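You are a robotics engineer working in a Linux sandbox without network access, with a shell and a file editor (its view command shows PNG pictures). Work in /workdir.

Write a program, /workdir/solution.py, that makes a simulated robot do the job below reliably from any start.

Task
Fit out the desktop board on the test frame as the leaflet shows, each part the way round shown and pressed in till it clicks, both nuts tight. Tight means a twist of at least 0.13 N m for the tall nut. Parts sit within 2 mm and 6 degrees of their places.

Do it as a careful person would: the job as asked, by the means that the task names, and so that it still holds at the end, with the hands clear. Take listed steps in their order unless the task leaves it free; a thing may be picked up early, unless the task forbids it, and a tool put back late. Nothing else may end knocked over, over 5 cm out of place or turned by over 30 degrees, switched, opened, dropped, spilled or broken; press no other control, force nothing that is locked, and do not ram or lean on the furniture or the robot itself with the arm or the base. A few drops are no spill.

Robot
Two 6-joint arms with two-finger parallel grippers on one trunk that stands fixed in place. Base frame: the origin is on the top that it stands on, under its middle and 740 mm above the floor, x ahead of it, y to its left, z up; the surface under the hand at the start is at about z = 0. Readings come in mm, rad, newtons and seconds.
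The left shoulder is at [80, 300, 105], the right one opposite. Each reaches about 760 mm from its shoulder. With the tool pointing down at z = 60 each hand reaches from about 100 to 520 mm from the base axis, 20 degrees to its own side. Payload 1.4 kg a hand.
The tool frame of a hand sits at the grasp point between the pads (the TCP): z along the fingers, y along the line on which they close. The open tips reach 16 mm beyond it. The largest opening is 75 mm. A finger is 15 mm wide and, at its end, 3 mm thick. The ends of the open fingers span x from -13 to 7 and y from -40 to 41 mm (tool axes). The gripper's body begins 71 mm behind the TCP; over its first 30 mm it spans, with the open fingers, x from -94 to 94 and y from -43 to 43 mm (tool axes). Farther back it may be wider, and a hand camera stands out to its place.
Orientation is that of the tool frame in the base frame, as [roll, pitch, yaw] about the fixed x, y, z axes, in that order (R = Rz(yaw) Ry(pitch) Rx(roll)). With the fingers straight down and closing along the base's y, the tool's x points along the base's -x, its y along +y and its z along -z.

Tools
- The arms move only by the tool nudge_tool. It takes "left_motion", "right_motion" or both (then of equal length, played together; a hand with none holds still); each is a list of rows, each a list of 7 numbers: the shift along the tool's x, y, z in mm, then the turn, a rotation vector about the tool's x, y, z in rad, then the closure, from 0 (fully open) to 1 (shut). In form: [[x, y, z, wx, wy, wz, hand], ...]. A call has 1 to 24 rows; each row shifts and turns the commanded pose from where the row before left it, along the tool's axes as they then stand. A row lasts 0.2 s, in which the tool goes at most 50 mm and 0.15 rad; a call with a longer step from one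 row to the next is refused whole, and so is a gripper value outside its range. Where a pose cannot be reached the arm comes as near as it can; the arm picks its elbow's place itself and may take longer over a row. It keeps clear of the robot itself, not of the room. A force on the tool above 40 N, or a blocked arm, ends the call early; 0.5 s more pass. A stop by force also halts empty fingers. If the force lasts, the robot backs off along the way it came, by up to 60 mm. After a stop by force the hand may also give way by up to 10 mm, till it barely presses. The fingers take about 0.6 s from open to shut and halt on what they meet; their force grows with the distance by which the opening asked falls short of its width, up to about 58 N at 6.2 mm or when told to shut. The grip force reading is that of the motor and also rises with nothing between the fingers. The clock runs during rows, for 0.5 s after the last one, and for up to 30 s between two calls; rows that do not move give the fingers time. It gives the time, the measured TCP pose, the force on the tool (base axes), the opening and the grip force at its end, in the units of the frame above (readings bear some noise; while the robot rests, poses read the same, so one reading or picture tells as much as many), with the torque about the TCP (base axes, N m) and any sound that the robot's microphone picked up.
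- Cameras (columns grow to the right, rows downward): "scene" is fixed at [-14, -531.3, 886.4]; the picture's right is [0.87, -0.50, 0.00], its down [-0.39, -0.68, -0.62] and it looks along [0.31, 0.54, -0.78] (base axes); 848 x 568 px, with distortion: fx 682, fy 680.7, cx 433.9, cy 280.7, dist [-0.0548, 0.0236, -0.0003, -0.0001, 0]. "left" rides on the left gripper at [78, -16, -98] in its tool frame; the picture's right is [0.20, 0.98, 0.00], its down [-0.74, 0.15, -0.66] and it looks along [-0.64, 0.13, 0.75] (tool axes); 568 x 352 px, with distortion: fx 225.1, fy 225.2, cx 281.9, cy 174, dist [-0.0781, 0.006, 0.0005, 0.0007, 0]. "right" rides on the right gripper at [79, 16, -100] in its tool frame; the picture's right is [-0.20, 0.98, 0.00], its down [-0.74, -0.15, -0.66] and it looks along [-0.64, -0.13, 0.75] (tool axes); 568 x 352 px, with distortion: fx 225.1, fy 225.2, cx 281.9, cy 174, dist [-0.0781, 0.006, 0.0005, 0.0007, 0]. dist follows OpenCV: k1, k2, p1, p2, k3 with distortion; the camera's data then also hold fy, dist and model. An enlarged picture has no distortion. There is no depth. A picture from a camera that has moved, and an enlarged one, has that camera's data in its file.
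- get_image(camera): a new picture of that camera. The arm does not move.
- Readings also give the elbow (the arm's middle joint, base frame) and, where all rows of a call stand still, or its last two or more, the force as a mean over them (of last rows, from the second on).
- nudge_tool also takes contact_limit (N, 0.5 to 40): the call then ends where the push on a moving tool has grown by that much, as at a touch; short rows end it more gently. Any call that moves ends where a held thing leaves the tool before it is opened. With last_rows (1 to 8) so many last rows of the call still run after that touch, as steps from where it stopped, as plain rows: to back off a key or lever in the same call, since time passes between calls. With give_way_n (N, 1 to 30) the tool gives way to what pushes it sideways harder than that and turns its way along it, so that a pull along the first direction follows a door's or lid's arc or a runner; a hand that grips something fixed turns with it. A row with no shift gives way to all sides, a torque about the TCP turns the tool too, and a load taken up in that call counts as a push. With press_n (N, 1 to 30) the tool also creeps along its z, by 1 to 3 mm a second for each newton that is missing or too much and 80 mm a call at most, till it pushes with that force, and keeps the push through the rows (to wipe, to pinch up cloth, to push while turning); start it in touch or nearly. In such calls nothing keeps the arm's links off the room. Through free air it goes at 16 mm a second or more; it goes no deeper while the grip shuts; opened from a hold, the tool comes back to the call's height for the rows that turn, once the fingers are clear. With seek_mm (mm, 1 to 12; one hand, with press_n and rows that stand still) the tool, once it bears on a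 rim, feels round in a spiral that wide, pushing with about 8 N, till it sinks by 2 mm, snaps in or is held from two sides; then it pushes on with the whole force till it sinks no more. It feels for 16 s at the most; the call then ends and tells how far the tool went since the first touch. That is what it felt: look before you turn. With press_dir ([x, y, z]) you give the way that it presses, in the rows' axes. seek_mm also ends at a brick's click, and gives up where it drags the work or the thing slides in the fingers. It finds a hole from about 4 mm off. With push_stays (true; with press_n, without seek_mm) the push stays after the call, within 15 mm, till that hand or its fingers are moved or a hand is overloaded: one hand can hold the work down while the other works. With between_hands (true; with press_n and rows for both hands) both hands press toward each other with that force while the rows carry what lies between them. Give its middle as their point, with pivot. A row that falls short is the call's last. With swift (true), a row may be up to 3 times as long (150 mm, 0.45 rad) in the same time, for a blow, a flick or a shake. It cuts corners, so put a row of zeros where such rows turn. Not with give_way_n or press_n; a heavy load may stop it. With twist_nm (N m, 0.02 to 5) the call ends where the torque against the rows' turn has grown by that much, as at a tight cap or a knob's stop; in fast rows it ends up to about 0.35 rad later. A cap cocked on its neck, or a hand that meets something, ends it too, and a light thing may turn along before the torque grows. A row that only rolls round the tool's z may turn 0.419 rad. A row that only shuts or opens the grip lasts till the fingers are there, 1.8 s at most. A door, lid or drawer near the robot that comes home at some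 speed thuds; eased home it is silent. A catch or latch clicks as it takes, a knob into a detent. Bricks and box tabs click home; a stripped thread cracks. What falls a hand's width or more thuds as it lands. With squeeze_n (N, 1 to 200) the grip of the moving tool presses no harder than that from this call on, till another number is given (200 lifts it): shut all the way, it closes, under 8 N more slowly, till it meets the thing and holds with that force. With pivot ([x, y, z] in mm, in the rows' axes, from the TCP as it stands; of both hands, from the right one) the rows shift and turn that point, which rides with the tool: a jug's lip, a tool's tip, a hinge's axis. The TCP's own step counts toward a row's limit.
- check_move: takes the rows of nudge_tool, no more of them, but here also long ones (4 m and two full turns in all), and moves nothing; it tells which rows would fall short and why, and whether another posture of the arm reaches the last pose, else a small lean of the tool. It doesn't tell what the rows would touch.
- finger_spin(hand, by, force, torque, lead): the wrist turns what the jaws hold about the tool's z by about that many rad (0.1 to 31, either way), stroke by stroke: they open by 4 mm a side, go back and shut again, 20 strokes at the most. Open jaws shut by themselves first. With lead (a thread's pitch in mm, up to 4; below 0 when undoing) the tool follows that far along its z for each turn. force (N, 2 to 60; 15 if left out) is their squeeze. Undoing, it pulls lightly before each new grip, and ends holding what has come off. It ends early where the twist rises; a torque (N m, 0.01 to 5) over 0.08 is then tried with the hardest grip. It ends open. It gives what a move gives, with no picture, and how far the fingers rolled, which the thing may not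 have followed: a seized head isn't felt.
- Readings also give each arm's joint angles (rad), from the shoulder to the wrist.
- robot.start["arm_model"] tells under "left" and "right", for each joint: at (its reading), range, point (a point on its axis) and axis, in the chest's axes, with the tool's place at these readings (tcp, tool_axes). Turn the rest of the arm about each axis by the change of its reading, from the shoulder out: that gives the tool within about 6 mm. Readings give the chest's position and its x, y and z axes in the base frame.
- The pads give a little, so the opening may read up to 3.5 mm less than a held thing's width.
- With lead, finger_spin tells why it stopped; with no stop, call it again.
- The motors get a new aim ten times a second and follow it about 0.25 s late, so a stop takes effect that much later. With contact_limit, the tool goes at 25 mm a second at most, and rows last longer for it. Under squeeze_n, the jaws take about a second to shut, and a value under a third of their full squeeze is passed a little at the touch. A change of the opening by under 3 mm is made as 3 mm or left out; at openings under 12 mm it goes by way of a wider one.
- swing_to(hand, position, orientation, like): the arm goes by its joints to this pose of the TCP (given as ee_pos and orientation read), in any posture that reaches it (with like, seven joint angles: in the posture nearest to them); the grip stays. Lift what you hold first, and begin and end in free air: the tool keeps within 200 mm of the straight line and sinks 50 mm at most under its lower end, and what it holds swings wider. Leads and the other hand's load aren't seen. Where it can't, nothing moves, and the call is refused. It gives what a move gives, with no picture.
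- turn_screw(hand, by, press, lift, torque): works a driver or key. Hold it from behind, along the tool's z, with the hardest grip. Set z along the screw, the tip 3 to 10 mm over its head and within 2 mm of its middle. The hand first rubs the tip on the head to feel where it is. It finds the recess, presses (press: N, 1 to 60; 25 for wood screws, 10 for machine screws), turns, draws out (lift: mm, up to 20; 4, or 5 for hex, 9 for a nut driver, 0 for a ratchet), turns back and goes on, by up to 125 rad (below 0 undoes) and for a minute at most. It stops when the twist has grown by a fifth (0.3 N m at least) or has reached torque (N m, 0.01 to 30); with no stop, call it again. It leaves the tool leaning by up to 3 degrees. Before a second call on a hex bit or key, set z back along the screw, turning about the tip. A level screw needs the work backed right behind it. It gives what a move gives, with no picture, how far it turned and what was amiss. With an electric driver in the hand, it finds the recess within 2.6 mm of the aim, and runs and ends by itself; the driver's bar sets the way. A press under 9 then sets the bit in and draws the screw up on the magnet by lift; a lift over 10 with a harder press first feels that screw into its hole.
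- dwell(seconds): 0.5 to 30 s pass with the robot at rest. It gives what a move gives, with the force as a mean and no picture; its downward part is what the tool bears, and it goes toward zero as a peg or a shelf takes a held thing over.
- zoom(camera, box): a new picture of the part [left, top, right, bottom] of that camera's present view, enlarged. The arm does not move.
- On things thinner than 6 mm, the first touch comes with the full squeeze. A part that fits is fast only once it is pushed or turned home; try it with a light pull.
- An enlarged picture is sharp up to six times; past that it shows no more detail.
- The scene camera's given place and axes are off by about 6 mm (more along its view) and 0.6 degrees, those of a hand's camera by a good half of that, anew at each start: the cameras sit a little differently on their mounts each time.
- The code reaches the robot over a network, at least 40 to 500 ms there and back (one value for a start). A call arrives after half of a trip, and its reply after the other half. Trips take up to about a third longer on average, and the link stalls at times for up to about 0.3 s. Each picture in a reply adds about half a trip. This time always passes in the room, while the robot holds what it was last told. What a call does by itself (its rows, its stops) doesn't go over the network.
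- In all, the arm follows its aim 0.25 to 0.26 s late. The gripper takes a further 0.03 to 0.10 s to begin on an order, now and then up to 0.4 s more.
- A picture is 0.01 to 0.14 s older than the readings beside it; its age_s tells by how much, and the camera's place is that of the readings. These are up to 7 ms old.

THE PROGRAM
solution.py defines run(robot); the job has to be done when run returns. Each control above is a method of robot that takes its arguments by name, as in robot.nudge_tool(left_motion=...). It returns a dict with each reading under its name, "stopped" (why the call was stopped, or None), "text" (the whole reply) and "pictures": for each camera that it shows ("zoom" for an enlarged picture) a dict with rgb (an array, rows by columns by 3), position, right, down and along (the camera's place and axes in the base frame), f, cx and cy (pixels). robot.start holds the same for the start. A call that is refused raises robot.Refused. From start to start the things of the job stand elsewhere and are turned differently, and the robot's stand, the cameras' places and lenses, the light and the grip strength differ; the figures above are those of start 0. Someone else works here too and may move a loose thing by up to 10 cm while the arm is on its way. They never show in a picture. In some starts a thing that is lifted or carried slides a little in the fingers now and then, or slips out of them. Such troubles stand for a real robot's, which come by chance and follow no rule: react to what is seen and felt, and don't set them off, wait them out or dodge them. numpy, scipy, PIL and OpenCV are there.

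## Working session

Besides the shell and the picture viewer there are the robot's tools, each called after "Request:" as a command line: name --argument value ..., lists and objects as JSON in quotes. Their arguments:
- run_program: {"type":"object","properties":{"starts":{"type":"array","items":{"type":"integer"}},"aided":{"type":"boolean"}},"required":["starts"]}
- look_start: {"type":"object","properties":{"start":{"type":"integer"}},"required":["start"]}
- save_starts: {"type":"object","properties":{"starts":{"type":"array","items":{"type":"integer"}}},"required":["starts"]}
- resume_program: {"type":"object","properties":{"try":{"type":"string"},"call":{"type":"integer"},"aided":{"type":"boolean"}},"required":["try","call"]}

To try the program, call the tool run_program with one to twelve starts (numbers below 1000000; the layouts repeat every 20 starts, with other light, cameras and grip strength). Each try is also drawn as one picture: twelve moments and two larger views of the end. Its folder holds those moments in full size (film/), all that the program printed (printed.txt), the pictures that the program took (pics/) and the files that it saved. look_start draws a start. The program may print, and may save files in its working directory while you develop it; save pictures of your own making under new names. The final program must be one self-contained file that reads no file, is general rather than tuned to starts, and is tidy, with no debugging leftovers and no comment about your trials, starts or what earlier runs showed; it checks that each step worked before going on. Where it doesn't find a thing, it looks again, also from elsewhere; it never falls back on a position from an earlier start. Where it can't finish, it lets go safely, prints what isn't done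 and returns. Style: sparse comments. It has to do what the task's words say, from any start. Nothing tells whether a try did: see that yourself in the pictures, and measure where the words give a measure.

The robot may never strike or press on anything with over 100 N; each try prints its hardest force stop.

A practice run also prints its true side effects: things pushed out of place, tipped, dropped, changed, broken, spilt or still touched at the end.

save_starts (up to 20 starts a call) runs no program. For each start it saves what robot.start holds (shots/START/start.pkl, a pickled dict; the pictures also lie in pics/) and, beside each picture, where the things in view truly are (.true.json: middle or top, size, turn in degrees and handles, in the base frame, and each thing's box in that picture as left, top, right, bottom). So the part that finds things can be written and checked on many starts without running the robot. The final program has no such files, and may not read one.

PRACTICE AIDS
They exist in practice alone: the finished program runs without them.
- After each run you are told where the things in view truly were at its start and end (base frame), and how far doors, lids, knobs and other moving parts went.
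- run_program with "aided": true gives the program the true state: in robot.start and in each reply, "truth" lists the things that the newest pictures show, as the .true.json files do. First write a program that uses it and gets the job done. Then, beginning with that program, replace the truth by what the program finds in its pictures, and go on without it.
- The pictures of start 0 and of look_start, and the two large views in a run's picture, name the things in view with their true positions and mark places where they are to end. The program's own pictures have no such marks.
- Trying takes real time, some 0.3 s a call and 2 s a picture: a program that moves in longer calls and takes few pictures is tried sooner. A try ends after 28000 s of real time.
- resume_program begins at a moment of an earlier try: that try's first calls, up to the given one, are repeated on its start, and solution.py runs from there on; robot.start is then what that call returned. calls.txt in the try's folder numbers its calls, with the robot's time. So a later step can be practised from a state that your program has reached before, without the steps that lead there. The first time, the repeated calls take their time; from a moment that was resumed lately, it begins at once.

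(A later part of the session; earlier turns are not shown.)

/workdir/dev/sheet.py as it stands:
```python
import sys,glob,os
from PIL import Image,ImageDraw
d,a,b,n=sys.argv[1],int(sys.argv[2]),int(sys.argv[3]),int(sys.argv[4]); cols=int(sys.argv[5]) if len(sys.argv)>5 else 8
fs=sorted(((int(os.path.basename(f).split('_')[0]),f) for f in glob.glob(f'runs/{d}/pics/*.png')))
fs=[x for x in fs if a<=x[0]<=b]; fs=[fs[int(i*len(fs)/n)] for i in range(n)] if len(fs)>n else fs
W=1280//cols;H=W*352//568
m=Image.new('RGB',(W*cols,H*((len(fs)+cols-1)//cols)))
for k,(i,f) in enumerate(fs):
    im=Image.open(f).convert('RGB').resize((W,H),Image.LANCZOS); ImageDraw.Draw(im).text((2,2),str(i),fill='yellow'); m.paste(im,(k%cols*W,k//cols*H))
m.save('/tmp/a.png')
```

View /tmp/a.png

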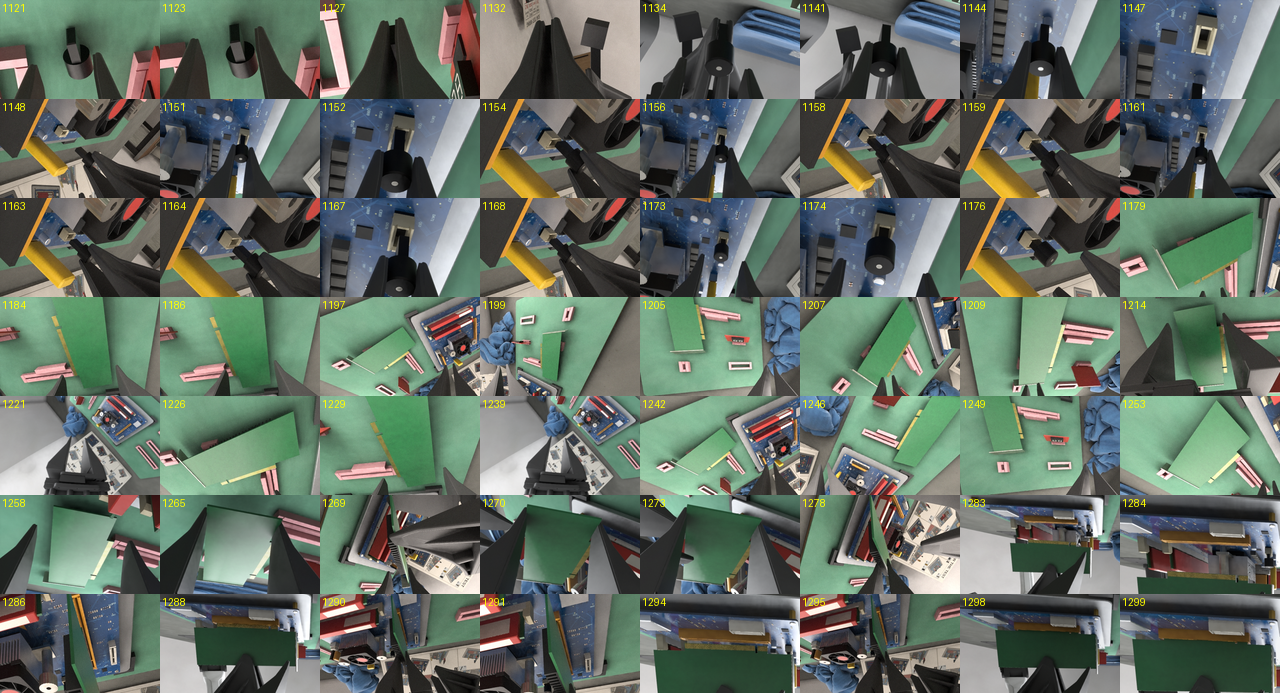

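Request:
run_program --starts '[101,105,107,108,109,110,111,112,115,117]'

```text
start 101: the program ran to its end; ended at 2764 s after 1355 calls; force stops 2, the hardest at 40 N; side effects: none; picture: runs/032_start101/film.png
truly, at the start (base frame, mm): desktop processor middle [260.0, 75.0, 18.0], turned -90.0 degrees; finned cooler middle [440.0, 100.0, 25.0], turned -90.0 degrees; tall nut middle [220.0, 311.0, 7.0], turned -54.0 degrees; tall nut middle [188.0, 219.0, 7.0], turned 172.0 degrees; cooler fan middle [444.0, 190.0, 16.0], turned -177.0 degrees; red memory stick middle [370.0, 150.0, 24.0], turned -90.0 degrees; red memory stick middle [320.0, 150.0, 24.0], turned -90.0 degrees; graphics card middle [209.0, -41.0, 16.0], turned -80.0 degrees; red test card middle [413.0, -350.0, 36.0], turned -90.0 degrees; power module middle [190.0, -359.0, 11.0], turned -180.0 degrees; beeper middle [317.0, -293.0, 14.0], turned 85.0 degrees; yellow boot stick middle [285.0, -415.0, 32.0], turned -90.0 degrees; rumpled work t-shirt middle [592.0, -307.0, 44.0], its own corners (two of the hem, then the upper outer ends) [[498.0, -315.0, 3.0], [602.0, -289.0, 2.0], [511.0, -436.0, 12.0], [523.0, -248.0, 1.0]], the middle of its top edge [702.0, -339.0, 5.0], 12% lying open; test frame middle [355.0, -100.0, 29.0], turned -90.0 degrees; green work board middle [345.0, -100.0, 11.0], turned -90.0 degrees; desktop leaflet middle [625.0, 140.0, 133.0], turned -87.0 degrees
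truly, at the end (base frame, mm): finned cooler middle [364.0, -119.0, 55.0], turned -90.0 degrees; tall nut middle [363.0, -159.0, 63.0], turned -66.0 degrees; tall nut middle [363.0, -79.0, 63.0], turned 6.0 degrees; cooler fan middle [364.0, -119.0, 76.0], turned -180.0 degrees; red memory stick middle [284.0, -125.0, 48.0], turned -90.0 degrees; red memory stick middle [309.0, -125.0, 49.0], turned -90.0 degrees; graphics card middle [361.0, -41.0, 66.0], turned -90.0 degrees; red test card middle [391.0, -12.0, 60.0], turned -90.0 degrees; beeper middle [423.0, -76.0, 44.0], turned -89.0 degrees; yellow boot stick middle [423.0, -139.0, 57.0], turned -90.0 degrees; folded work t-shirt middle [394.0, -689.0, 29.0], turned -89.0 degrees; rumpled work t-shirt middle [592.0, -307.0, 44.0], its own corners (two of the hem, then the upper outer ends) [[498.0, -315.0, 3.0], [602.0, -289.0, 2.0], [511.0, -436.0, 12.0], [523.0, -248.0, 1.0]], the middle of its top edge [702.0, -339.0, 5.0], 12% lying open; folded work t-shirt middle [411.0, -684.0, 9.0], turned -91.0 degrees; test frame middle [355.0, -101.0, 29.0], turned -90.0 degrees; green work board middle [345.0, -100.0, 11.0], turned -90.0 degrees; desktop leaflet middle [625.0, 140.0, 133.0], turned -87.0 degrees
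nut: the nut has slipped out of the fingers
nut: the nut has slipped out of the fingers
nut: an arm cannot go on
nut: an arm cannot go on
The board is fitted out.

start 105: the program ran to its end; ended at 2305 s after 1319 calls; force stops 1, the hardest at 41 N; side effects: none; picture: runs/032_start105/film.png
truly, at the start (base frame, mm): desktop processor middle [260.0, 225.0, 18.0], turned -90.0 degrees; finned cooler middle [440.0, 250.0, 25.0], turned -90.0 degrees; tall nut middle [302.0, 409.0, 15.0], turned 76.0 degrees; tall nut middle [204.0, 223.0, 13.0], turned 131.0 degrees; cooler fan middle [454.0, 400.0, 16.0], turned -124.0 degrees; red memory stick middle [370.0, 300.0, 24.0], turned -90.0 degrees; red memory stick middle [320.0, 300.0, 24.0], turned -90.0 degrees; graphics card middle [217.0, -65.0, 16.0], turned 82.0 degrees; red test card middle [413.0, -200.0, 36.0], turned -90.0 degrees; power module middle [292.0, -108.0, 14.0], turned -18.0 degrees; beeper middle [191.0, 24.0, 6.0], turned -165.0 degrees; yellow boot stick middle [285.0, -265.0, 32.0], turned -90.0 degrees; desktop leaflet middle [627.0, 196.0, 133.0], turned -87.0 degrees; rumpled work t-shirt middle [592.0, -157.0, 44.0], its own corners (two of the hem, then the upper outer ends) [[498.0, -165.0, 3.0], [602.0, -139.0, 2.0], [511.0, -286.0, 12.0], [523.0, -98.0, 1.0]], the middle of its top edge [702.0, -189.0, 5.0], 12% lying open; folded work t-shirt middle [394.0, -539.0, 29.0], turned -89.0 degrees; folded work t-shirt middle [411.0, -534.0, 9.0], turned -91.0 degrees
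truly, at the end (base frame, mm): finned cooler middle [364.0, 32.0, 55.0], turned -90.0 degrees; tall nut middle [364.0, 73.0, 63.0], turned 157.0 degrees; red memory stick middle [285.0, 27.0, 49.0], turned -90.0 degrees; red memory stick middle [309.0, 27.0, 49.0], turned -90.0 degrees; graphics card middle [362.0, 111.0, 66.0], turned -90.0 degrees; red test card middle [392.0, 140.0, 60.0], turned -90.0 degrees; power module middle [385.0, -39.0, 51.0], turned -90.0 degrees; beeper middle [424.0, 76.0, 44.0], turned 89.0 degrees; yellow boot stick middle [423.0, 13.0, 57.0], turned -90.0 degrees; folded work t-shirt middle [394.0, -539.0, 29.0], turned -89.0 degrees; folded work t-shirt middle [411.0, -534.0, 9.0], turned -91.0 degrees; desktop leaflet middle [627.0, 196.0, 133.0], turned -87.0 degrees; rumpled work t-shirt middle [592.0, -157.0, 44.0], its own corners (two of the hem, then the upper outer ends) [[498.0, -165.0, 3.0], [602.0, -139.0, 2.0], [511.0, -286.0, 12.0], [523.0, -98.0, 1.0]], the middle of its top edge [702.0, -189.0, 5.0], 12% lying open; test frame middle [356.0, 51.0, 29.0], turned -90.0 degrees
processor: the processor has shifted in the fingers
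The board is fitted out.

start 107: the program ran to its end; ended at 2505 s after 1222 calls; force stops 0; side effects: none; picture: runs/032_start107/film.png
truly, at the start (base frame, mm): desktop processor middle [260.0, 125.0, 18.0], turned -90.0 degrees; finned cooler middle [440.0, 150.0, 25.0], turned -90.0 degrees; tall nut middle [224.0, 305.0, 15.0], turned -8.0 degrees; tall nut middle [383.0, 314.0, 15.0], turned 15.0 degrees; cooler fan middle [440.0, 253.0, 16.0], turned 139.0 degrees; red memory stick middle [370.0, 200.0, 24.0], turned -90.0 degrees; red memory stick middle [320.0, 200.0, 24.0], turned -90.0 degrees; graphics card middle [379.0, -398.0, 17.0], turned 71.0 degrees; red test card middle [413.0, -300.0, 36.0], turned -90.0 degrees; beeper middle [403.0, -206.0, 14.0], turned -48.0 degrees; yellow boot stick middle [285.0, -365.0, 32.0], turned -90.0 degrees; rumpled work t-shirt middle [592.0, -257.0, 44.0], its own corners (two of the hem, then the upper outer ends) [[498.0, -265.0, 3.0], [602.0, -239.0, 2.0], [511.0, -386.0, 12.0], [523.0, -198.0, 1.0]], the middle of its top edge [702.0, -289.0, 5.0], 12% lying open; test frame middle [355.0, -50.0, 29.0], turned -90.0 degrees; green work board middle [345.0, -50.0, 11.0], turned -90.0 degrees; desktop leaflet middle [621.0, 86.0, 133.0], turned -91.0 degrees; folded work t-shirt middle [394.0, -639.0, 29.0], turned -89.0 degrees
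truly, at the end (base frame, mm): finned cooler middle [364.0, -69.0, 55.0], turned -90.0 degrees; tall nut middle [363.0, -28.0, 63.0], turned 160.0 degrees; tall nut middle [363.0, -108.0, 63.0], turned -5.0 degrees; cooler fan middle [364.0, -69.0, 76.0], turned 0.0 degrees; red memory stick middle [309.0, -74.0, 48.0], turned -90.0 degrees; red memory stick middle [284.0, -74.0, 48.0], turned -90.0 degrees; graphics card middle [362.0, 9.0, 66.0], turned -90.0 degrees; red test card middle [391.0, 39.0, 60.0], turned -90.0 degrees; power module middle [385.0, -140.0, 51.0], turned -90.0 degrees; beeper middle [423.0, -25.0, 44.0], turned 91.0 degrees; yellow boot stick middle [423.0, -88.0, 57.0], turned 90.0 degrees; folded work t-shirt middle [394.0, -639.0, 29.0], turned -89.0 degrees; folded work t-shirt middle [411.0, -634.0, 9.0], turned -91.0 degrees; rumpled work t-shirt middle [592.0, -257.0, 44.0], its own corners (two of the hem, then the upper outer ends) [[498.0, -265.0, 3.0], [602.0, -239.0, 2.0], [511.0, -386.0, 12.0], [523.0, -198.0, 1.0]], the middle of its top edge [702.0, -289.0, 5.0], 12% lying open; test frame middle [355.0, -50.0, 29.0], turned -90.0 degrees
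beeper: the right arm cannot go straight there
The board is fitted out.

start 108: the program ran to its end; ended at 3353 s after 1857 calls; force stops 1, the hardest at 42 N; side effects: none; picture: runs/032_start108/film.png
truly, at the start (base frame, mm): desktop processor middle [260.0, 75.0, 18.0], turned -90.0 degrees; finned cooler middle [440.0, 100.0, 25.0], turned -90.0 degrees; tall nut middle [219.0, -18.0, 15.0], turned 106.0 degrees; tall nut middle [301.0, 297.0, 7.0], turned 118.0 degrees; cooler fan middle [440.0, 215.0, 16.0], turned -90.0 degrees; red memory stick middle [370.0, 150.0, 24.0], turned -90.0 degrees; red memory stick middle [320.0, 150.0, 24.0], turned -90.0 degrees; graphics card middle [258.0, -304.0, 18.0], turned 2.0 degrees; red test card middle [413.0, -350.0, 36.0], turned -90.0 degrees; power module middle [199.0, -345.0, 13.0], turned -180.0 degrees; beeper middle [186.0, -108.0, 12.0], turned 178.0 degrees; yellow boot stick middle [285.0, -415.0, 32.0], turned -90.0 degrees; rumpled work t-shirt middle [592.0, -307.0, 44.0], its own corners (two of the hem, then the upper outer ends) [[498.0, -315.0, 3.0], [602.0, -289.0, 2.0], [511.0, -436.0, 12.0], [523.0, -248.0, 1.0]], the middle of its top edge [702.0, -339.0, 5.0], 12% lying open; test frame middle [355.0, -100.0, 29.0], turned -90.0 degrees; green work board middle [345.0, -100.0, 11.0], turned -90.0 degrees; desktop leaflet middle [620.0, 44.0, 133.0], turned -88.0 degrees
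truly, at the end (base frame, mm): finned cooler middle [363.0, -119.0, 55.0], turned -90.0 degrees; tall nut middle [363.0, -79.0, 63.0], turned -13.0 degrees; tall nut middle [363.0, -159.0, 63.0], turned -173.0 degrees; cooler fan middle [363.0, -119.0, 76.0], turned -90.0 degrees; red memory stick middle [306.0, -124.0, 48.0], turned -90.0 degrees; red memory stick middle [284.0, -124.0, 48.0], turned -90.0 degrees; graphics card middle [318.0, -180.0, 57.0], turned 176.0 degrees; red test card middle [413.0, -350.0, 36.0], turned -90.0 degrees; power module middle [385.0, -191.0, 51.0], turned -90.0 degrees; beeper middle [423.0, -76.0, 44.0], turned 93.0 degrees; yellow boot stick middle [423.0, -139.0, 58.0], turned -90.0 degrees; folded work t-shirt middle [394.0, -689.0, 29.0], turned -89.0 degrees; folded work t-shirt middle [411.0, -684.0, 9.0], turned -91.0 degrees; rumpled work t-shirt middle [592.0, -307.0, 44.0], its own corners (two of the hem, then the upper outer ends) [[498.0, -315.0, 3.0], [602.0, -289.0, 2.0], [511.0, -436.0, 12.0], [523.0, -248.0, 1.0]], the middle of its top edge [702.0, -339.0, 5.0], 12% lying open; test frame middle [355.0, -101.0, 29.0], turned -90.0 degrees; green work board middle [345.0, -100.0, 11.0], turned -90.0 degrees
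nut: the nut has slipped out of the fingers
graphics card: the graphics card has slipped out of the fingers
graphics card: the graphics card is not to be found
graphics card: the graphics card is not to be found
graphics card: the graphics card is not to be found
graphics card: the graphics card is not to be found
graphics card: the graphics card is not to be found
graphics card: the graphics card is not to be found
graphics card: the graphics card is not to be found
Stopped: the graphics card could not be fitted.
Not done: graphics card, test card.

start 109: the program ran to its end; ended at 2579 s after 1257 calls; force stops 2, the hardest at 45 N; side effects: none; picture: runs/032_start109/film.png
truly, at the start (base frame, mm): desktop processor middle [260.0, 75.0, 18.0], turned -90.0 degrees; finned cooler middle [440.0, 100.0, 25.0], turned -90.0 degrees; tall nut middle [354.0, 289.0, 12.0], turned 90.0 degrees; tall nut middle [202.0, 150.0, 12.0], turned -136.0 degrees; cooler fan middle [440.0, 215.0, 16.0], turned -90.0 degrees; red memory stick middle [370.0, 150.0, 24.0], turned -90.0 degrees; red memory stick middle [320.0, 150.0, 24.0], turned -90.0 degrees; graphics card middle [235.0, -325.0, 15.0], turned -58.0 degrees; red test card middle [413.0, -350.0, 36.0], turned -90.0 degrees; power module middle [371.0, -386.0, 14.0], turned -72.0 degrees; beeper middle [473.0, -446.0, 14.0], turned 17.0 degrees; yellow boot stick middle [285.0, -415.0, 32.0], turned -90.0 degrees; rumpled work t-shirt middle [592.0, -307.0, 44.0], its own corners (two of the hem, then the upper outer ends) [[498.0, -315.0, 3.0], [602.0, -289.0, 2.0], [511.0, -436.0, 12.0], [523.0, -248.0, 1.0]], the middle of its top edge [702.0, -339.0, 5.0], 12% lying open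; test frame middle [355.0, -100.0, 29.0], turned -90.0 degrees; green work board middle [345.0, -100.0, 11.0], turned -90.0 degrees; desktop leaflet middle [601.0, 49.0, 133.0], turned -90.0 degrees
truly, at the end (base frame, mm): finned cooler middle [364.0, -119.0, 55.0], turned -90.0 degrees; tall nut middle [363.0, -159.0, 63.0], turned 6.0 degrees; tall nut middle [363.0, -79.0, 63.0], turned -50.0 degrees; cooler fan middle [364.0, -120.0, 76.0], turned -90.0 degrees; red memory stick middle [309.0, -125.0, 48.0], turned -90.0 degrees; red memory stick middle [284.0, -125.0, 48.0], turned -90.0 degrees; graphics card middle [362.0, -41.0, 66.0], turned -90.0 degrees; red test card middle [391.0, -12.0, 60.0], turned -90.0 degrees; power module middle [385.0, -191.0, 52.0], turned -90.0 degrees; beeper middle [423.0, -76.0, 44.0], turned 91.0 degrees; yellow boot stick middle [423.0, -139.0, 58.0], turned -90.0 degrees; folded work t-shirt middle [394.0, -689.0, 29.0], turned -89.0 degrees; rumpled work t-shirt middle [592.0, -307.0, 44.0], its own corners (two of the hem, then the upper outer ends) [[498.0, -315.0, 3.0], [602.0, -289.0, 2.0], [511.0, -436.0, 12.0], [523.0, -248.0, 1.0]], the middle of its top edge [702.0, -339.0, 5.0], 12% lying open; folded work t-shirt middle [411.0, -684.0, 9.0], turned -91.0 degrees; test frame middle [355.0, -101.0, 29.0], turned -90.0 degrees; green work board middle [345.0, -100.0, 11.0], turned -90.0 degrees
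power module: the fingers do not shut on the power module
The board is fitted out.

start 110: the program ran to its end; ended at 6628 s after 3264 calls; force stops 1, the hardest at 43 N; side effects: none; picture: runs/032_start110/film.png
truly, at the start (base frame, mm): desktop processor middle [260.0, 175.0, 18.0], turned -90.0 degrees; finned cooler middle [440.0, 200.0, 25.0], turned -90.0 degrees; tall nut middle [187.0, 194.0, 7.0], turned -30.0 degrees; tall nut middle [212.0, 47.0, 13.0], turned -101.0 degrees; cooler fan middle [440.0, 315.0, 16.0], turned -90.0 degrees; red memory stick middle [370.0, 250.0, 24.0], turned -90.0 degrees; red memory stick middle [320.0, 250.0, 24.0], turned -90.0 degrees; graphics card middle [240.0, -200.0, 16.0], turned -180.0 degrees; red test card middle [413.0, -250.0, 36.0], turned -90.0 degrees; power module middle [329.0, -279.0, 14.0], turned -144.0 degrees; beeper middle [231.0, -299.0, 14.0], turned 70.0 degrees; yellow boot stick middle [285.0, -315.0, 32.0], turned -90.0 degrees; rumpled work t-shirt middle [592.0, -207.0, 44.0], its own corners (two of the hem, then the upper outer ends) [[498.0, -215.0, 3.0], [602.0, -189.0, 2.0], [511.0, -336.0, 12.0], [523.0, -148.0, 1.0]], the middle of its top edge [702.0, -239.0, 5.0], 12% lying open; desktop leaflet middle [617.0, 194.0, 133.0], turned -87.0 degrees; folded work t-shirt middle [394.0, -589.0, 29.0], turned -89.0 degrees; folded work t-shirt middle [411.0, -584.0, 9.0], turned -91.0 degrees
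truly, at the end (base frame, mm): finned cooler middle [367.0, -25.0, 58.0], turned -88.0 degrees; tall nut middle [365.0, 16.0, 65.0], turned -48.0 degrees; tall nut middle [367.0, -64.0, 67.0], turned 178.0 degrees; cooler fan middle [367.0, -25.0, 79.0], turned -88.0 degrees; red memory stick middle [313.0, -32.0, 52.0], turned -88.0 degrees; red memory stick middle [288.0, -33.0, 51.0], turned -88.0 degrees; graphics card middle [229.0, -336.0, 20.0], turned -90.0 degrees; red test card middle [413.0, -251.0, 36.0], turned -90.0 degrees; power module middle [390.0, -96.0, 56.0], turned -89.0 degrees; yellow boot stick middle [427.0, -42.0, 61.0], turned -88.0 degrees; folded work t-shirt middle [394.0, -589.0, 29.0], turned -89.0 degrees; folded work t-shirt middle [411.0, -584.0, 9.0], turned -91.0 degrees; desktop leaflet middle [617.0, 194.0, 133.0], turned -87.0 degrees; rumpled work t-shirt middle [592.0, -208.0, 42.0], its own corners (two of the hem, then the upper outer ends) [[498.0, -215.0, 3.0], [603.0, -189.0, 2.0], [513.0, -338.0, 12.0], [523.0, -148.0, 1.0]], the middle of its top edge [702.0, -239.0, 5.0], 12% lying open
nut: the nut is not to be found
nut: the nut is not to be found
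nut: the nut is not to be found
nut: the nut is not to be found
nut: the nut is not to be found
nut: the nut sticks
boot stick: the boot stick is not where it was
beeper: the beeper is not to be found
beeper: the beeper is not to be found
beeper: the beeper is not to be found
beeper: the beeper is not to be found
beeper: the beeper is not to be found
beeper: the beeper is not to be found
beeper: the beeper is not to be found
beeper: the beeper is not to be found
Stopped: the beeper could not be fitted.
Not done: beeper, graphics card, test card.

start 111: the program ran to its end; ended at 2216 s after 1234 calls; force stops 0; side effects: none; picture: runs/032_start111/film.png
truly, at the start (base frame, mm): desktop processor middle [260.0, 75.0, 18.0], turned -90.0 degrees; finned cooler middle [440.0, 100.0, 25.0], turned -90.0 degrees; tall nut middle [202.0, -54.0, 12.0], turned 168.0 degrees; tall nut middle [237.0, 299.0, 7.0], turned 56.0 degrees; cooler fan middle [419.0, 194.0, 16.0], turned 66.0 degrees; red memory stick middle [370.0, 150.0, 24.0], turned -90.0 degrees; red memory stick middle [320.0, 150.0, 24.0], turned -90.0 degrees; graphics card middle [413.0, -330.0, 19.0], turned -73.0 degrees; red test card middle [425.0, -382.0, 14.0], turned -90.0 degrees; power module middle [206.0, -445.0, 14.0], turned 168.0 degrees; beeper middle [335.0, -391.0, 14.0], turned -52.0 degrees; yellow boot stick middle [285.0, -415.0, 32.0], turned -90.0 degrees; rumpled work t-shirt middle [592.0, -307.0, 44.0], its own corners (two of the hem, then the upper outer ends) [[498.0, -315.0, 3.0], [602.0, -289.0, 2.0], [511.0, -436.0, 12.0], [523.0, -248.0, 1.0]], the middle of its top edge [702.0, -339.0, 5.0], 12% lying open; test frame middle [355.0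, -100.0, 29.0], turned -90.0 degrees; green work board middle [345.0, -100.0, 11.0], turned -90.0 degrees; desktop leaflet middle [623.0, 29.0, 133.0], turned -87.0 degrees
truly, at the end (base frame, mm): finned cooler middle [364.0, -119.0, 55.0], turned -90.0 degrees; tall nut middle [363.0, -159.0, 63.0], turned 4.0 degrees; tall nut middle [363.0, -78.0, 63.0], turned -38.0 degrees; cooler fan middle [364.0, -119.0, 76.0], turned 0.0 degrees; red memory stick middle [310.0, -125.0, 48.0], turned -90.0 degrees; red memory stick middle [285.0, -125.0, 48.0], turned -90.0 degrees; graphics card middle [362.0, -41.0, 66.0], turned -90.0 degrees; red test card middle [391.0, -12.0, 60.0], turned -90.0 degrees; power module middle [385.0, -191.0, 51.0], turned -90.0 degrees; beeper middle [423.0, -75.0, 44.0], turned 89.0 degrees; yellow boot stick middle [423.0, -139.0, 57.0], turned 90.0 degrees; folded work t-shirt middle [394.0, -689.0, 29.0], turned -89.0 degrees; folded work t-shirt middle [411.0, -684.0, 9.0], turned -91.0 degrees; rumpled work t-shirt middle [592.0, -307.0, 44.0], its own corners (two of the hem, then the upper outer ends) [[498.0, -315.0, 3.0], [602.0, -289.0, 2.0], [511.0, -436.0, 12.0], [523.0, -248.0, 1.0]], the middle of its top edge [702.0, -339.0, 5.0], 12% lying open; test frame middle [355.0, -100.0, 29.0], turned -90.0 degrees; green work board middle [345.0, -100.0, 11.0], turned -90.0 degrees
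The board is fitted out.

start 112: the program ran to its end; ended at 1928 s after 1214 calls; force stops 0; side effects: none; picture: runs/032_start112/film.png
truly, at the start (base frame, mm): desktop processor middle [260.0, 125.0, 18.0], turned -90.0 degrees; finned cooler middle [457.0, 133.0, 25.0], turned 85.0 degrees; tall nut middle [210.0, -27.0, 15.0], turned 178.0 degrees; tall nut middle [231.0, 307.0, 15.0], turned 143.0 degrees; cooler fan middle [460.0, 288.0, 16.0], turned -169.0 degrees; red memory stick middle [370.0, 200.0, 24.0], turned -90.0 degrees; red memory stick middle [320.0, 200.0, 24.0], turned -90.0 degrees; graphics card middle [196.0, -344.0, 15.0], turned -177.0 degrees; red test card middle [413.0, -300.0, 36.0], turned -90.0 degrees; power module middle [270.0, -218.0, 14.0], turned 79.0 degrees; beeper middle [194.0, -55.0, 10.0], turned 157.0 degrees; yellow boot stick middle [285.0, -365.0, 32.0], turned -90.0 degrees; rumpled work t-shirt middle [592.0, -257.0, 44.0], its own corners (two of the hem, then the upper outer ends) [[498.0, -265.0, 3.0], [602.0, -239.0, 2.0], [511.0, -386.0, 12.0], [523.0, -198.0, 1.0]], the middle of its top edge [702.0, -289.0, 5.0], 12% lying open; test frame middle [355.0, -50.0, 29.0], turned -90.0 degrees; green work board middle [345.0, -50.0, 11.0], turned -90.0 degrees; desktop leaflet middle [609.0, 86.0, 133.0], turned -91.0 degrees
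truly, at the end (base frame, mm): finned cooler middle [363.0, -69.0, 55.0], turned 90.0 degrees; tall nut middle [363.0, -109.0, 63.0], turned -45.0 degrees; tall nut middle [363.0, -29.0, 63.0], turned -92.0 degrees; cooler fan middle [363.0, -69.0, 76.0], turned 90.0 degrees; red memory stick middle [309.0, -75.0, 48.0], turned -90.0 degrees; red memory stick middle [284.0, -75.0, 48.0], turned -90.0 degrees; graphics card middle [361.0, 9.0, 66.0], turned -90.0 degrees; red test card middle [391.0, 38.0, 60.0], turned -89.0 degrees; power module middle [385.0, -141.0, 51.0], turned -89.0 degrees; beeper middle [423.0, -25.0, 44.0], turned -89.0 degrees; yellow boot stick middle [423.0, -88.0, 57.0], turned 90.0 degrees; folded work t-shirt middle [394.0, -639.0, 29.0], turned -89.0 degrees; folded work t-shirt middle [411.0, -634.0, 9.0], turned -91.0 degrees; rumpled work t-shirt middle [592.0, -257.0, 44.0], its own corners (two of the hem, then the upper outer ends) [[498.0, -265.0, 3.0], [602.0, -239.0, 2.0], [511.0, -386.0, 12.0], [523.0, -198.0, 1.0]], the middle of its top edge [702.0, -289.0, 5.0], 12% lying open; test frame middle [355.0, -51.0, 29.0], turned -90.0 degrees
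processor: the processor has shifted in the fingers
The board is fitted out.

start 115: the program ran to its end; ended at 1964 s after 1166 calls; force stops 2, the hardest at 41 N; side effects: none; picture: runs/032_start115/film.png
truly, at the start (base frame, mm): desktop processor middle [260.0, 175.0, 18.0], turned -90.0 degrees; finned cooler middle [445.0, 233.0, 25.0], turned 169.0 degrees; tall nut middle [237.0, 286.0, 15.0], turned -121.0 degrees; tall nut middle [283.0, 405.0, 7.0], turned 34.0 degrees; cooler fan middle [464.0, 337.0, 16.0], turned -55.0 degrees; red memory stick middle [370.0, 250.0, 24.0], turned -90.0 degrees; red memory stick middle [320.0, 250.0, 24.0], turned -90.0 degrees; graphics card middle [208.0, -310.0, 15.0], turned 180.0 degrees; red test card middle [413.0, -250.0, 36.0], turned -90.0 degrees; power module middle [428.0, -377.0, 14.0], turned -87.0 degrees; beeper middle [271.0, -144.0, 14.0], turned 52.0 degrees; yellow boot stick middle [285.0, -315.0, 32.0], turned -90.0 degrees; rumpled work t-shirt middle [592.0, -207.0, 44.0], its own corners (two of the hem, then the upper outer ends) [[498.0, -215.0, 3.0], [602.0, -189.0, 2.0], [511.0, -336.0, 12.0], [523.0, -148.0, 1.0]], the middle of its top edge [702.0, -239.0, 5.0], 12% lying open; desktop leaflet middle [627.0, 117.0, 133.0], turned -92.0 degrees; folded work t-shirt middle [394.0, -589.0, 29.0], turned -89.0 degrees; folded work t-shirt middle [411.0, -584.0, 9.0], turned -91.0 degrees
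truly, at the end (base frame, mm): desktop processor middle [364.0, -17.0, 36.0], turned -90.0 degrees; finned cooler middle [364.0, -18.0, 55.0], turned 90.0 degrees; tall nut middle [364.0, 22.0, 63.0], turned -89.0 degrees; cooler fan middle [364.0, -18.0, 76.0], turned 180.0 degrees; red memory stick middle [309.0, -23.0, 49.0], turned -90.0 degrees; red memory stick middle [285.0, -24.0, 48.0], turned -90.0 degrees; graphics card middle [362.0, 60.0, 66.0], turned -90.0 degrees; red test card middle [391.0, 89.0, 60.0], turned -90.0 degrees; power module middle [385.0, -90.0, 52.0], turned -90.0 degrees; beeper middle [424.0, 26.0, 44.0], turned -87.0 degrees; yellow boot stick middle [423.0, -38.0, 57.0], turned -90.0 degrees; folded work t-shirt middle [394.0, -589.0, 29.0], turned -89.0 degrees; folded work t-shirt middle [411.0, -584.0, 9.0], turned -91.0 degrees; rumpled work t-shirt middle [592.0, -207.0, 44.0], its own corners (two of the hem, then the upper outer ends) [[498.0, -215.0, 3.0], [602.0, -189.0, 2.0], [511.0, -336.0, 12.0], [523.0, -148.0, 1.0]], the middle of its top edge [702.0, -239.0, 5.0], 12% lying open
The board is fitted out.

start 117: the program ran to its end; ended at 2293 s after 1419 calls; force stops 1, the hardest at 40 N; side effects: none; picture: runs/032_start117/film.png
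truly, at the start (base frame, mm): desktop processor middle [210.0, 125.0, 18.0], turned -90.0 degrees; finned cooler middle [408.0, 119.0, 25.0], turned 178.0 degrees; tall nut middle [165.0, 254.0, 15.0], turned -172.0 degrees; tall nut middle [358.0, 320.0, 15.0], turned 127.0 degrees; cooler fan middle [423.0, 242.0, 16.0], turned 163.0 degrees; red memory stick middle [320.0, 200.0, 24.0], turned -90.0 degrees; red memory stick middle [270.0, 200.0, 24.0], turned -90.0 degrees; graphics card middle [260.0, -325.0, 18.0], turned 72.0 degrees; red test card middle [363.0, -300.0, 36.0], turned -90.0 degrees; power module middle [348.0, -410.0, 14.0], turned 79.0 degrees; beeper middle [175.0, -207.0, 14.0], turned 1.0 degrees; rumpled work t-shirt middle [542.0, -257.0, 44.0], its own corners (two of the hem, then the upper outer ends) [[448.0, -265.0, 3.0], [552.0, -239.0, 2.0], [461.0, -386.0, 12.0], [473.0, -198.0, 1.0]], the middle of its top edge [652.0, -289.0, 5.0], 12% lying open; desktop leaflet middle [573.0, 160.0, 133.0], turned -88.0 degrees; test frame middle [305.0, -50.0, 29.0], turned -90.0 degrees; green work board middle [295.0, -50.0, 11.0], turned -90.0 degrees; folded work t-shirt middle [361.0, -634.0, 9.0], turned -91.0 degrees
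truly, at the end (base frame, mm): finned cooler middle [313.0, -69.0, 55.0], turned 90.0 degrees; tall nut middle [313.0, -29.0, 63.0], turned -75.0 degrees; tall nut middle [313.0, -109.0, 63.0], turned -129.0 degrees; cooler fan middle [313.0, -69.0, 76.0], turned 180.0 degrees; red memory stick middle [233.0, -75.0, 48.0], turned -90.0 degrees; red memory stick middle [259.0, -74.0, 49.0], turned -90.0 degrees; graphics card middle [312.0, 9.0, 66.0], turned -90.0 degrees; red test card middle [341.0, 38.0, 60.0], turned -90.0 degrees; power module middle [335.0, -141.0, 51.0], turned -90.0 degrees; beeper middle [373.0, -26.0, 44.0], turned 90.0 degrees; yellow boot stick middle [373.0, -89.0, 57.0], turned 90.0 degrees; folded work t-shirt middle [344.0, -639.0, 29.0], turned -89.0 degrees; folded work t-shirt middle [361.0, -634.0, 9.0], turned -91.0 degrees; rumpled work t-shirt middle [542.0, -257.0, 44.0], its own corners (two of the hem, then the upper outer ends) [[448.0, -265.0, 3.0], [552.0, -239.0, 2.0], [461.0, -386.0, 12.0], [473.0, -198.0, 1.0]], the middle of its top edge [652.0, -289.0, 5.0], 12% lying open; desktop leaflet middle [573.0, 160.0, 133.0], turned -88.0 degrees; test frame middle [305.0, -51.0, 29.0], turned -90.0 degrees
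boot stick: the boot stick has slipped out of the fingers
beeper: the left arm cannot go straight there
graphics card: no free way for the left arm
The board is fitted out.
```

```bash
cd /workdir; ls runs/032_start110/film; ls runs/032_start110/pics | sort -n | tail -1;  ls runs/032_start108/pics | sort -n | tail -1; python3 dev/sheet.py 032_start110 100 1300 64
```

```text
00_0s.png
01_146s.png
02_289s.png
03_693s.png
04_1082s.png
05_1658s.png
06_2268s.png
07_3272s.png
08_3822s.png
09_4726s.png
10_5516s.png
11_6628s.png
3349_left.png
1928_left.png
```

View /tmp/a.png

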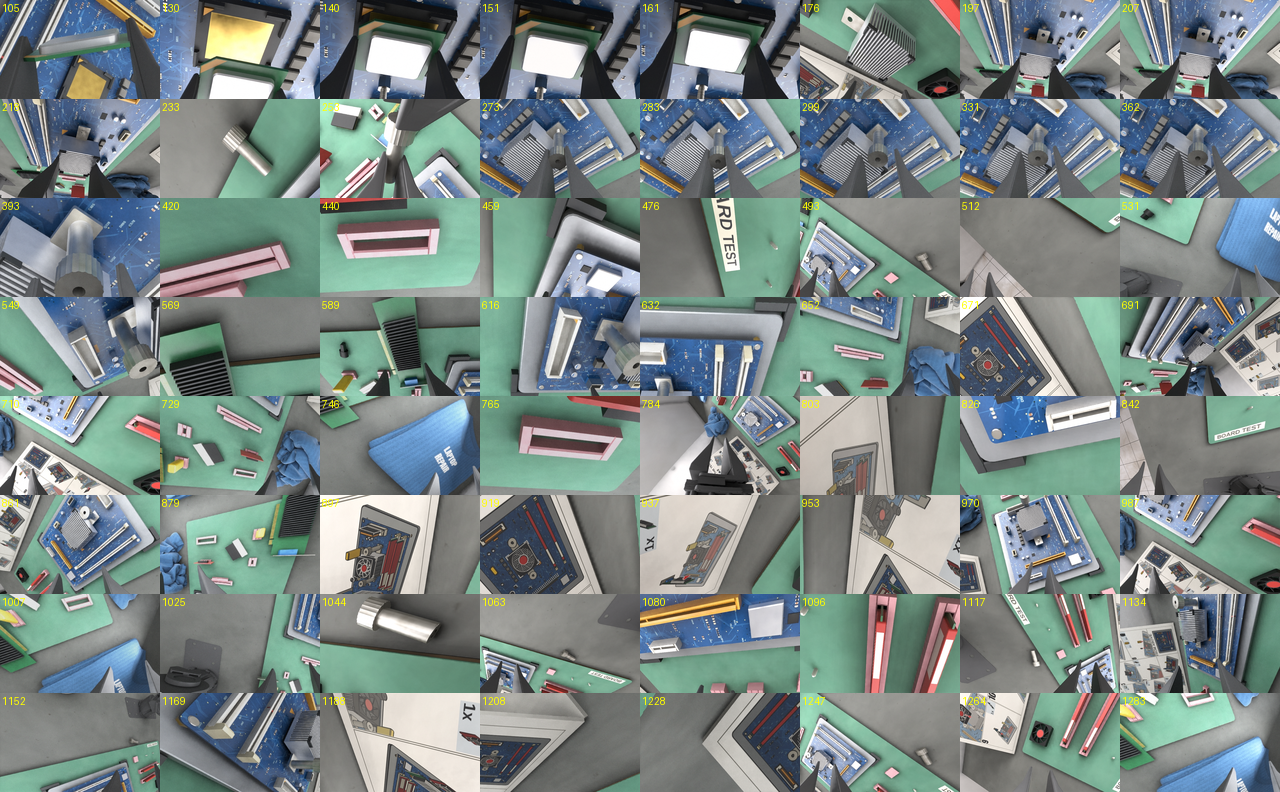

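```bash
cd /workdir; python3 dev/sheet.py 032_start110 1300 1560 48; cat src/e_find.py
```

```text
# ---------------------------------------------------------------- finding parts

def alike(rgb, colour):
    """How well pixels pass for a colour, from 0 to 1."""
    d = np.log(rgb + 0.08) - np.log(np.asarray(colour, np.float32) + 0.08)
    light = (d[..., 0] + d[..., 1] + d[..., 2]) / 3
    tint = d[..., 0] ** 2 + d[..., 1] ** 2 + d[..., 2] ** 2 - 3 * light ** 2
    vivid = np.ptp(colour, axis=-1)
    return 1 / (1 + light ** 2 / 0.2 + tint / (0.02 + 0.35 * vivid ** 2)) ** 1.5


def spread_of(T, move, lift, lean, turn):
    """The spread of a pose, along and about level and upright axes."""
    return np.kron(np.eye(2), T[:3, :3].T) * [move, move, lift, lean, lean, turn]


class Fit:
    """A shape's pose T, fitted to views together with their own poses.

    With anchor, the views are also laid on the fixtures. A held shape moves with the camera of the stand rider.
    Blur makes small things seem bigger or smaller, so each stand may misjudge the shape's distance.
    """

    def __init__(self, shape, T, spread, views, scene, blur, anchor=False, rider=None, finest=0.25):
        self.shape, self.views, self.scene = shape, views, scene
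        stands = {view.stand: view for view in views}
        centre = shift(shape.centre)
        rays = np.array([app(inv(view.rough) @ T, shape.centre) for view in views]) * 0.5 / shape.radius
        depths = [6 + 6 * len(stands) + list(stands).index(view.stand) for view in views]

        def poses(x):
            moves = {stand: view.rough @ step(view.doubt @ x[6 * k + 6:6 * k + 12]) @ inv(view.rough)
                     for k, (stand, view) in enumerate(stands.items())}
            part = moves.get(rider, HERE) @ T @ centre @ step(spread @ x[:6]) @ inv(centre)
            return part, [moves[view.stand] @ view.rough for view in views]

        def relative(x):
            part, cameras = poses(x)
            back = inv(np.array(cameras))
            return np.concatenate([pose(UP, rays * x[depths, None]) @ back @ part, back][:1 + anchor])

        def settle(x):
            self.T, self.cameras = poses(x)
            for view, C in zip(views, self.cameras):
                view.C = C

        x = np.zeros(6 + 7 * len(stands))
        for b in stages(blur, finest):
            settle(x)
            edges = [Edges(view, self.stack(view), 4, 400) for view in views]
            if anchor:
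                edges += [Edges(view, self.stack(view, 1), 6, 400) for view in views]
            x, covariance = solve([e.search(2.5 * b * e.scale) for e in edges], relative, x, [b, b, 0.8 * b, 0.6 * b])
        settle(x)
        matches = [e.match(M) for e, M in zip(edges, relative(x))]
        self.edges, self.anchored = share(matches[:len(views)]), share(matches[len(views):])
        self.spread = spread @ np.linalg.cholesky(covariance[:6, :6])
        self.colours = self.colour_share()
        self.quality = self.edges * self.colours ** 0.5

    def stack(self, view, first=0):
        things = [(self.shape, self.T), (FIXTURES, HERE)]
        return [things[first], things[1 - first]] + self.scene + view.hidden_by()

    def colour_share(self):
        """How much better the shape's colours explain the pictures than what is behind it, patch by patch."""
        scores, tints = [], []
        for view in self.views:
            corners = np.clip(view.project(app(self.T, self.shape.V)), 0, view.size - 1)
            uv = np.stack(np.meshgrid(*np.linspace(corners.min(0), corners.max(0), 44).T), -1).reshape(-1, 2)
            _, which, colour, normal = view.cast(uv, self.stack(view))
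            shown = (which == 0) & view.inside(uv, 2)
            rgb, behind = view.read(uv[shown]), view.cast(uv[shown], self.stack(view)[1:])[2]
            own, other = alike(rgb, colour[shown]), np.nan_to_num(alike(rgb, behind))
            scores.append(1.3 * own / (own + 0.3 + other * (1 - alike(behind, colour[shown]) ** 2).clip(0, 1)))
            tints.append(np.round((colour / shading(normal))[shown] @ [100, 1e4, 1e6]))
        _, patch, sizes = np.unique(np.concatenate(tints), return_inverse=True, return_counts=True)
        weights = (np.minimum(sizes / 8, 1) * sizes ** -0.6)[patch]
        return float(np.nan_to_num(np.concatenate(scores), nan=0.5) @ weights / (weights.sum() + 1e-9))


class Relief:
    """Maps of edges and colours at a stack of heights over the bench, from views taken from above."""
    CELL, LAYER, BINS = 2.0, 3.0, 6
    PALETTE = np.array([GREEN, ORANGE, WHITE, STEEL, BLACK, RED, YELLOW, GOLD, BLUE], np.float32)

    def __init__(self, views, low, high):
        self.P = plane(low, high, self.CELL, 0).astype(np.float32)
        self.P[..., 2] = cv2.GaussianBlur(ground(self.P[..., 0], self.P[..., 1]), (0, 0), 6)
        self.views, self.layers = views, {}
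        self.sources = [self.source(view) for view in views]

    @staticmethod
    def source(view):
        """The picture, smoothed to the maps' grain, and how much each pixel counts."""
        uv = np.stack(np.meshgrid(*(np.arange(0, n, 8.0) for n in view.size)), -1)
        rays = np.insert((uv - view.c) / view.f, 2, 1, -1) @ view.C[:3, :3].T
        steep = np.clip(-rays[..., 2] / np.linalg.norm(rays, axis=-1), 0, 1)
        clear = (view.cast(uv.reshape(-1, 2), view.hidden_by())[1] < 0).reshape(steep.shape)
        clear = cv2.erode(clear.astype(np.uint8), np.ones((3, 3)), borderValue=0)
        weight = cv2.resize((clear * steep ** 6).astype(np.float32), view.rgb.shape[1::-1])
        return np.dstack([cv2.GaussianBlur(view.rgb, (0, 0), 0.5 * view.f / (view.C[2, 3] - MAT_Z)), weight])

    def layer(self, k):
        if k not in self.layers:
            total = np.zeros((self.BINS + len(self.PALETTE), *self.P.shape[:2]), np.float32)
            weights = np.full(self.P.shape[:2], 0.02, np.float32)
            for view, source in zip(self.views, self.sources):
                uv = view.project(self.P + k * self.LAYER * EZ).astype(np.float32)
                flat = cv2.remap(source, uv, None, cv2.INTER_LINEAR)
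                j, i, m, n = cv2.boundingRect(np.uint8(flat[..., 3] > 0.02))
                if min(m, n) > 3:
                    window = np.s_[..., i:i + n, j:j + m]
                    rgb, weight = flat[i:i + n, j:j + m, :3], flat[window[1:] + (3,)]
                    total[window] += weight * np.array(self.edge_maps(rgb) + self.colour_maps(rgb))
                    weights[window] += weight
            self.layers[k] = np.uint8(255 * total / weights)
        return self.layers[k]

    def colour_maps(self, rgb):
        other = 0.3 + alike(rgb, PINK) + 0.5 * alike(rgb, MAT)
        return [1.3 * own / (own + other) for own in (alike(rgb, colour) for colour in self.PALETTE)]

    def edge_maps(self, rgb):
        sharp = np.log(rgb + 0.15)
        sharp -= 0.8 * cv2.GaussianBlur(sharp, (0, 0), 2)
        gx, gy = (cv2.Sobel(sharp, -1, 1 - k, k, scale=0.25) for k in (1, 0))
        xx, xy, yy = (np.einsum("ijc,ijc->ij", a, b) for a, b in ((gx, gx), (gx, gy), (gy, gy)))
        total = xx + yy + 1e-9
        strength = total / (total + 0.04)
        return [strength * ((xx * c * c + 2 * xy * c * s + yy * s * s) / total) ** 3
                for c, s in rz(np.arange(self.BINS) * PI / self.BINS)[:, :2, 0].astype(np.float32)]

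    def pattern(self, shape, T):
        """What a lying shape shows from above: edge points with their directions, and points with their colours."""
        size, P, tints = 4 * shape.radius + 60, [], []
        uv = plane((0, 0), (size, size), 2 + shape.radius / 6, 0)[..., :2].reshape(-1, 2)
        for lean in rx(0.45), rx(-0.45), ry(0.45), ry(-0.45), UP:
            camera = Camera(pose(lean) @ pose(DOWN, (0, 0, 2000)), 4000, (size, size))
            depth, which, colour, normal = camera.cast(uv, [(shape, T)])
            P.append(app(camera.C, np.insert((uv - camera.c) / camera.f, 2, 1, 1) * depth[:, None])[which == 0])
            tints.append(np.linalg.norm((colour / shading(normal))[which == 0, None] - self.PALETTE, axis=-1).argmin(1))
        P, tints, edges = np.vstack(P), np.concatenate(tints), Edges(camera, [(shape, T)], 3 + shape.radius / 6)
        patches = [np.flatnonzero(tints == k) for k in np.unique(tints)]
        i = np.concatenate([i[np.linspace(0, len(i) - 1, int(1.3 * len(i) ** 0.4)).astype(int)] for i in patches])
        j = np.searchsorted(np.cumsum(edges.weight), np.linspace(0, 0.999, 70) * edges.weight.sum())
        X, n = app(T, edges.X[j]), edges.n[j] @ camera.C[:3, :2].T
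        around = np.vstack([X + 5 * n, X - 5 * n])
        around = around[cKDTree(P[:, :2]).query(around[:, :2])[0] > 4][::2]
        nearest = tints[cKDTree(P).query(around)[1]]
        return X, np.arctan2(n[:, 1], n[:, 0]), P[i], tints[i] + self.BINS, around, nearest + self.BINS

    def mean(self, P, channels):
        """The mean of the maps at points P, for each place of their origin."""
        total = np.zeros(self.P.shape[:2], np.uint16)
        rows, columns = total.shape
        for (i, j, k), channel in zip(np.rint(P / [self.CELL, self.CELL, self.LAYER]).astype(int), channels):
            if abs(i) < rows and abs(j) < columns:
                total[max(-i, 0):rows - max(i, 0), max(-j, 0):columns - max(j, 0)] += self.layer(
                    max(k, 0))[channel, max(i, 0):rows - max(-i, 0), max(j, 0):columns - max(-j, 0)]
        return total / np.float32(255 * len(P))

    def free(self, scene):
        """Where no thing of a scene lies."""
        taken = np.zeros(self.P.shape[:2], np.uint8)
        for shape, T in scene:
            V = np.int32(np.rint((app(T, shape.V) - self.P[0, 0])[:, 1::-1] / self.CELL))
            for v0, v1, *_ in shape.spans:
                cv2.fillConvexPoly(taken, cv2.convexHull(V[v0:v1]), 1)
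        return taken == 0

    def guesses(self, part, allowed, count, before=None):
        """The likeliest poses of a part whose middle lies where allowed, and that an earlier relief did not show."""
        found, shape = [], part.shape
        for rest in part.rests + part.tumbles * bool(before):
            T = pose(rest, -rest @ shape.centre)
            T[2, 3] -= app(T, shape.V)[:, 2].min()
            X, directions, P, tints, around, nearest = self.pattern(shape, T)
            span = 2 * PI / (part.turns if abs(rest[2, 2]) > 0.99 else 1)
            n = int(span * np.max(np.linalg.norm(X[:, :2], axis=1)) / 4.5) + 1
            for yaw in np.arange(n) * span / n:
                bins = np.rint((directions + yaw) * self.BINS / PI).astype(int) % self.BINS
                now, *then = (r.mean(X @ rz(-yaw), bins)
                              * (r.mean(P @ rz(-yaw), tints) - 0.6 * r.mean(around @ rz(-yaw), nearest)).clip(0)
                              for r in (self, before) if r)
                score = (now - sum(then)) * allowed
                for _ in range(3):
                    _, best, _, (j, i) = cv2.minMaxLoc(score)
                    found.append((best, pose(rz(yaw), self.P[i, j]) @ T))
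                    cv2.circle(score, (j, i), 8, 0, -1)
        kept = []
        for best, T in sorted(found, key=lambda f: -f[0]):
            near = [gap(T @ shift(shape.centre), K @ shift(shape.centre)) for _, K in kept]
            near = [turn for distance, turn in near if distance < 12]
            if len(kept) < count and len(near) < 4 and min(near, default=PI) > 0.6:
                kept.append((best, T))
        return [T for _, T in kept]


def best_views(views, shape, T, scene, count):
    """The views that show a thing best."""
    P, rated = app(T, shape.cloud(shape.radius / 2)), []
    for view in views:
        Q = app(inv(view.C), P)
        uv = view.pixels(Q)
        shown = np.mean(view.inside(uv, 4) & (view.cast(uv, scene + view.hidden_by())[0] > Q[:, 2] - 4))
        if shown > 0.15:
            rated.append((shown * view.f * (view.C[2, 3] - T[2, 3]) / norm(Q.mean(0)) ** 2, view))
    return [view for _, view in sorted(rated, key=lambda r: -r[0])[:count]]


def try_pose(shape, T, views, scene, blur=2.5, finest=0.7):
    """A fit from a rough pose, marked down where it floats or sinks into something."""
    fit = Fit(shape, T, spread_of(T, blur + 1, blur + 1, 0.25, 0.2), views, scene, blur, finest=finest)
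    room = clearance(app(fit.T, shape.cloud(4)), scene + [(FIXTURES, HERE)], 20)
    grounded = np.interp(room, [-9, -5, 4, 10], [0.4, 1, 1, 0.5])
    fit.quality, fit.trust = grounded * fit.quality, grounded * fit.edges * min(1, 2 * fit.colours)
    return fit


def search(part, relief, before, scene, allowed):
    """Fits of a part in its holders and at its likeliest other places."""
    allowed = allowed * relief.free(scene[1:]) * np.where(relief.free([(HOLDERS, HERE)]), 1, 0.7).astype(np.float32)
    guesses = [pose(rz(turn), holder) for holder in part.holders for turn in (0, PI)[:1 + part.turns % 2]]
    guesses = [T for T in guesses if clearance(app(T, part.shape.centre)[None], scene[1:], 1) > 0]
    for earlier in (None, before) if before else (None,):
        guesses += relief.guesses(part, allowed, 30 if part.shape.radius < 30 else 8, earlier)
    return [try_pose(part.shape, T, views, scene) for T in guesses
            if (views := best_views(relief.views, part.shape, T, scene, 3))]
```

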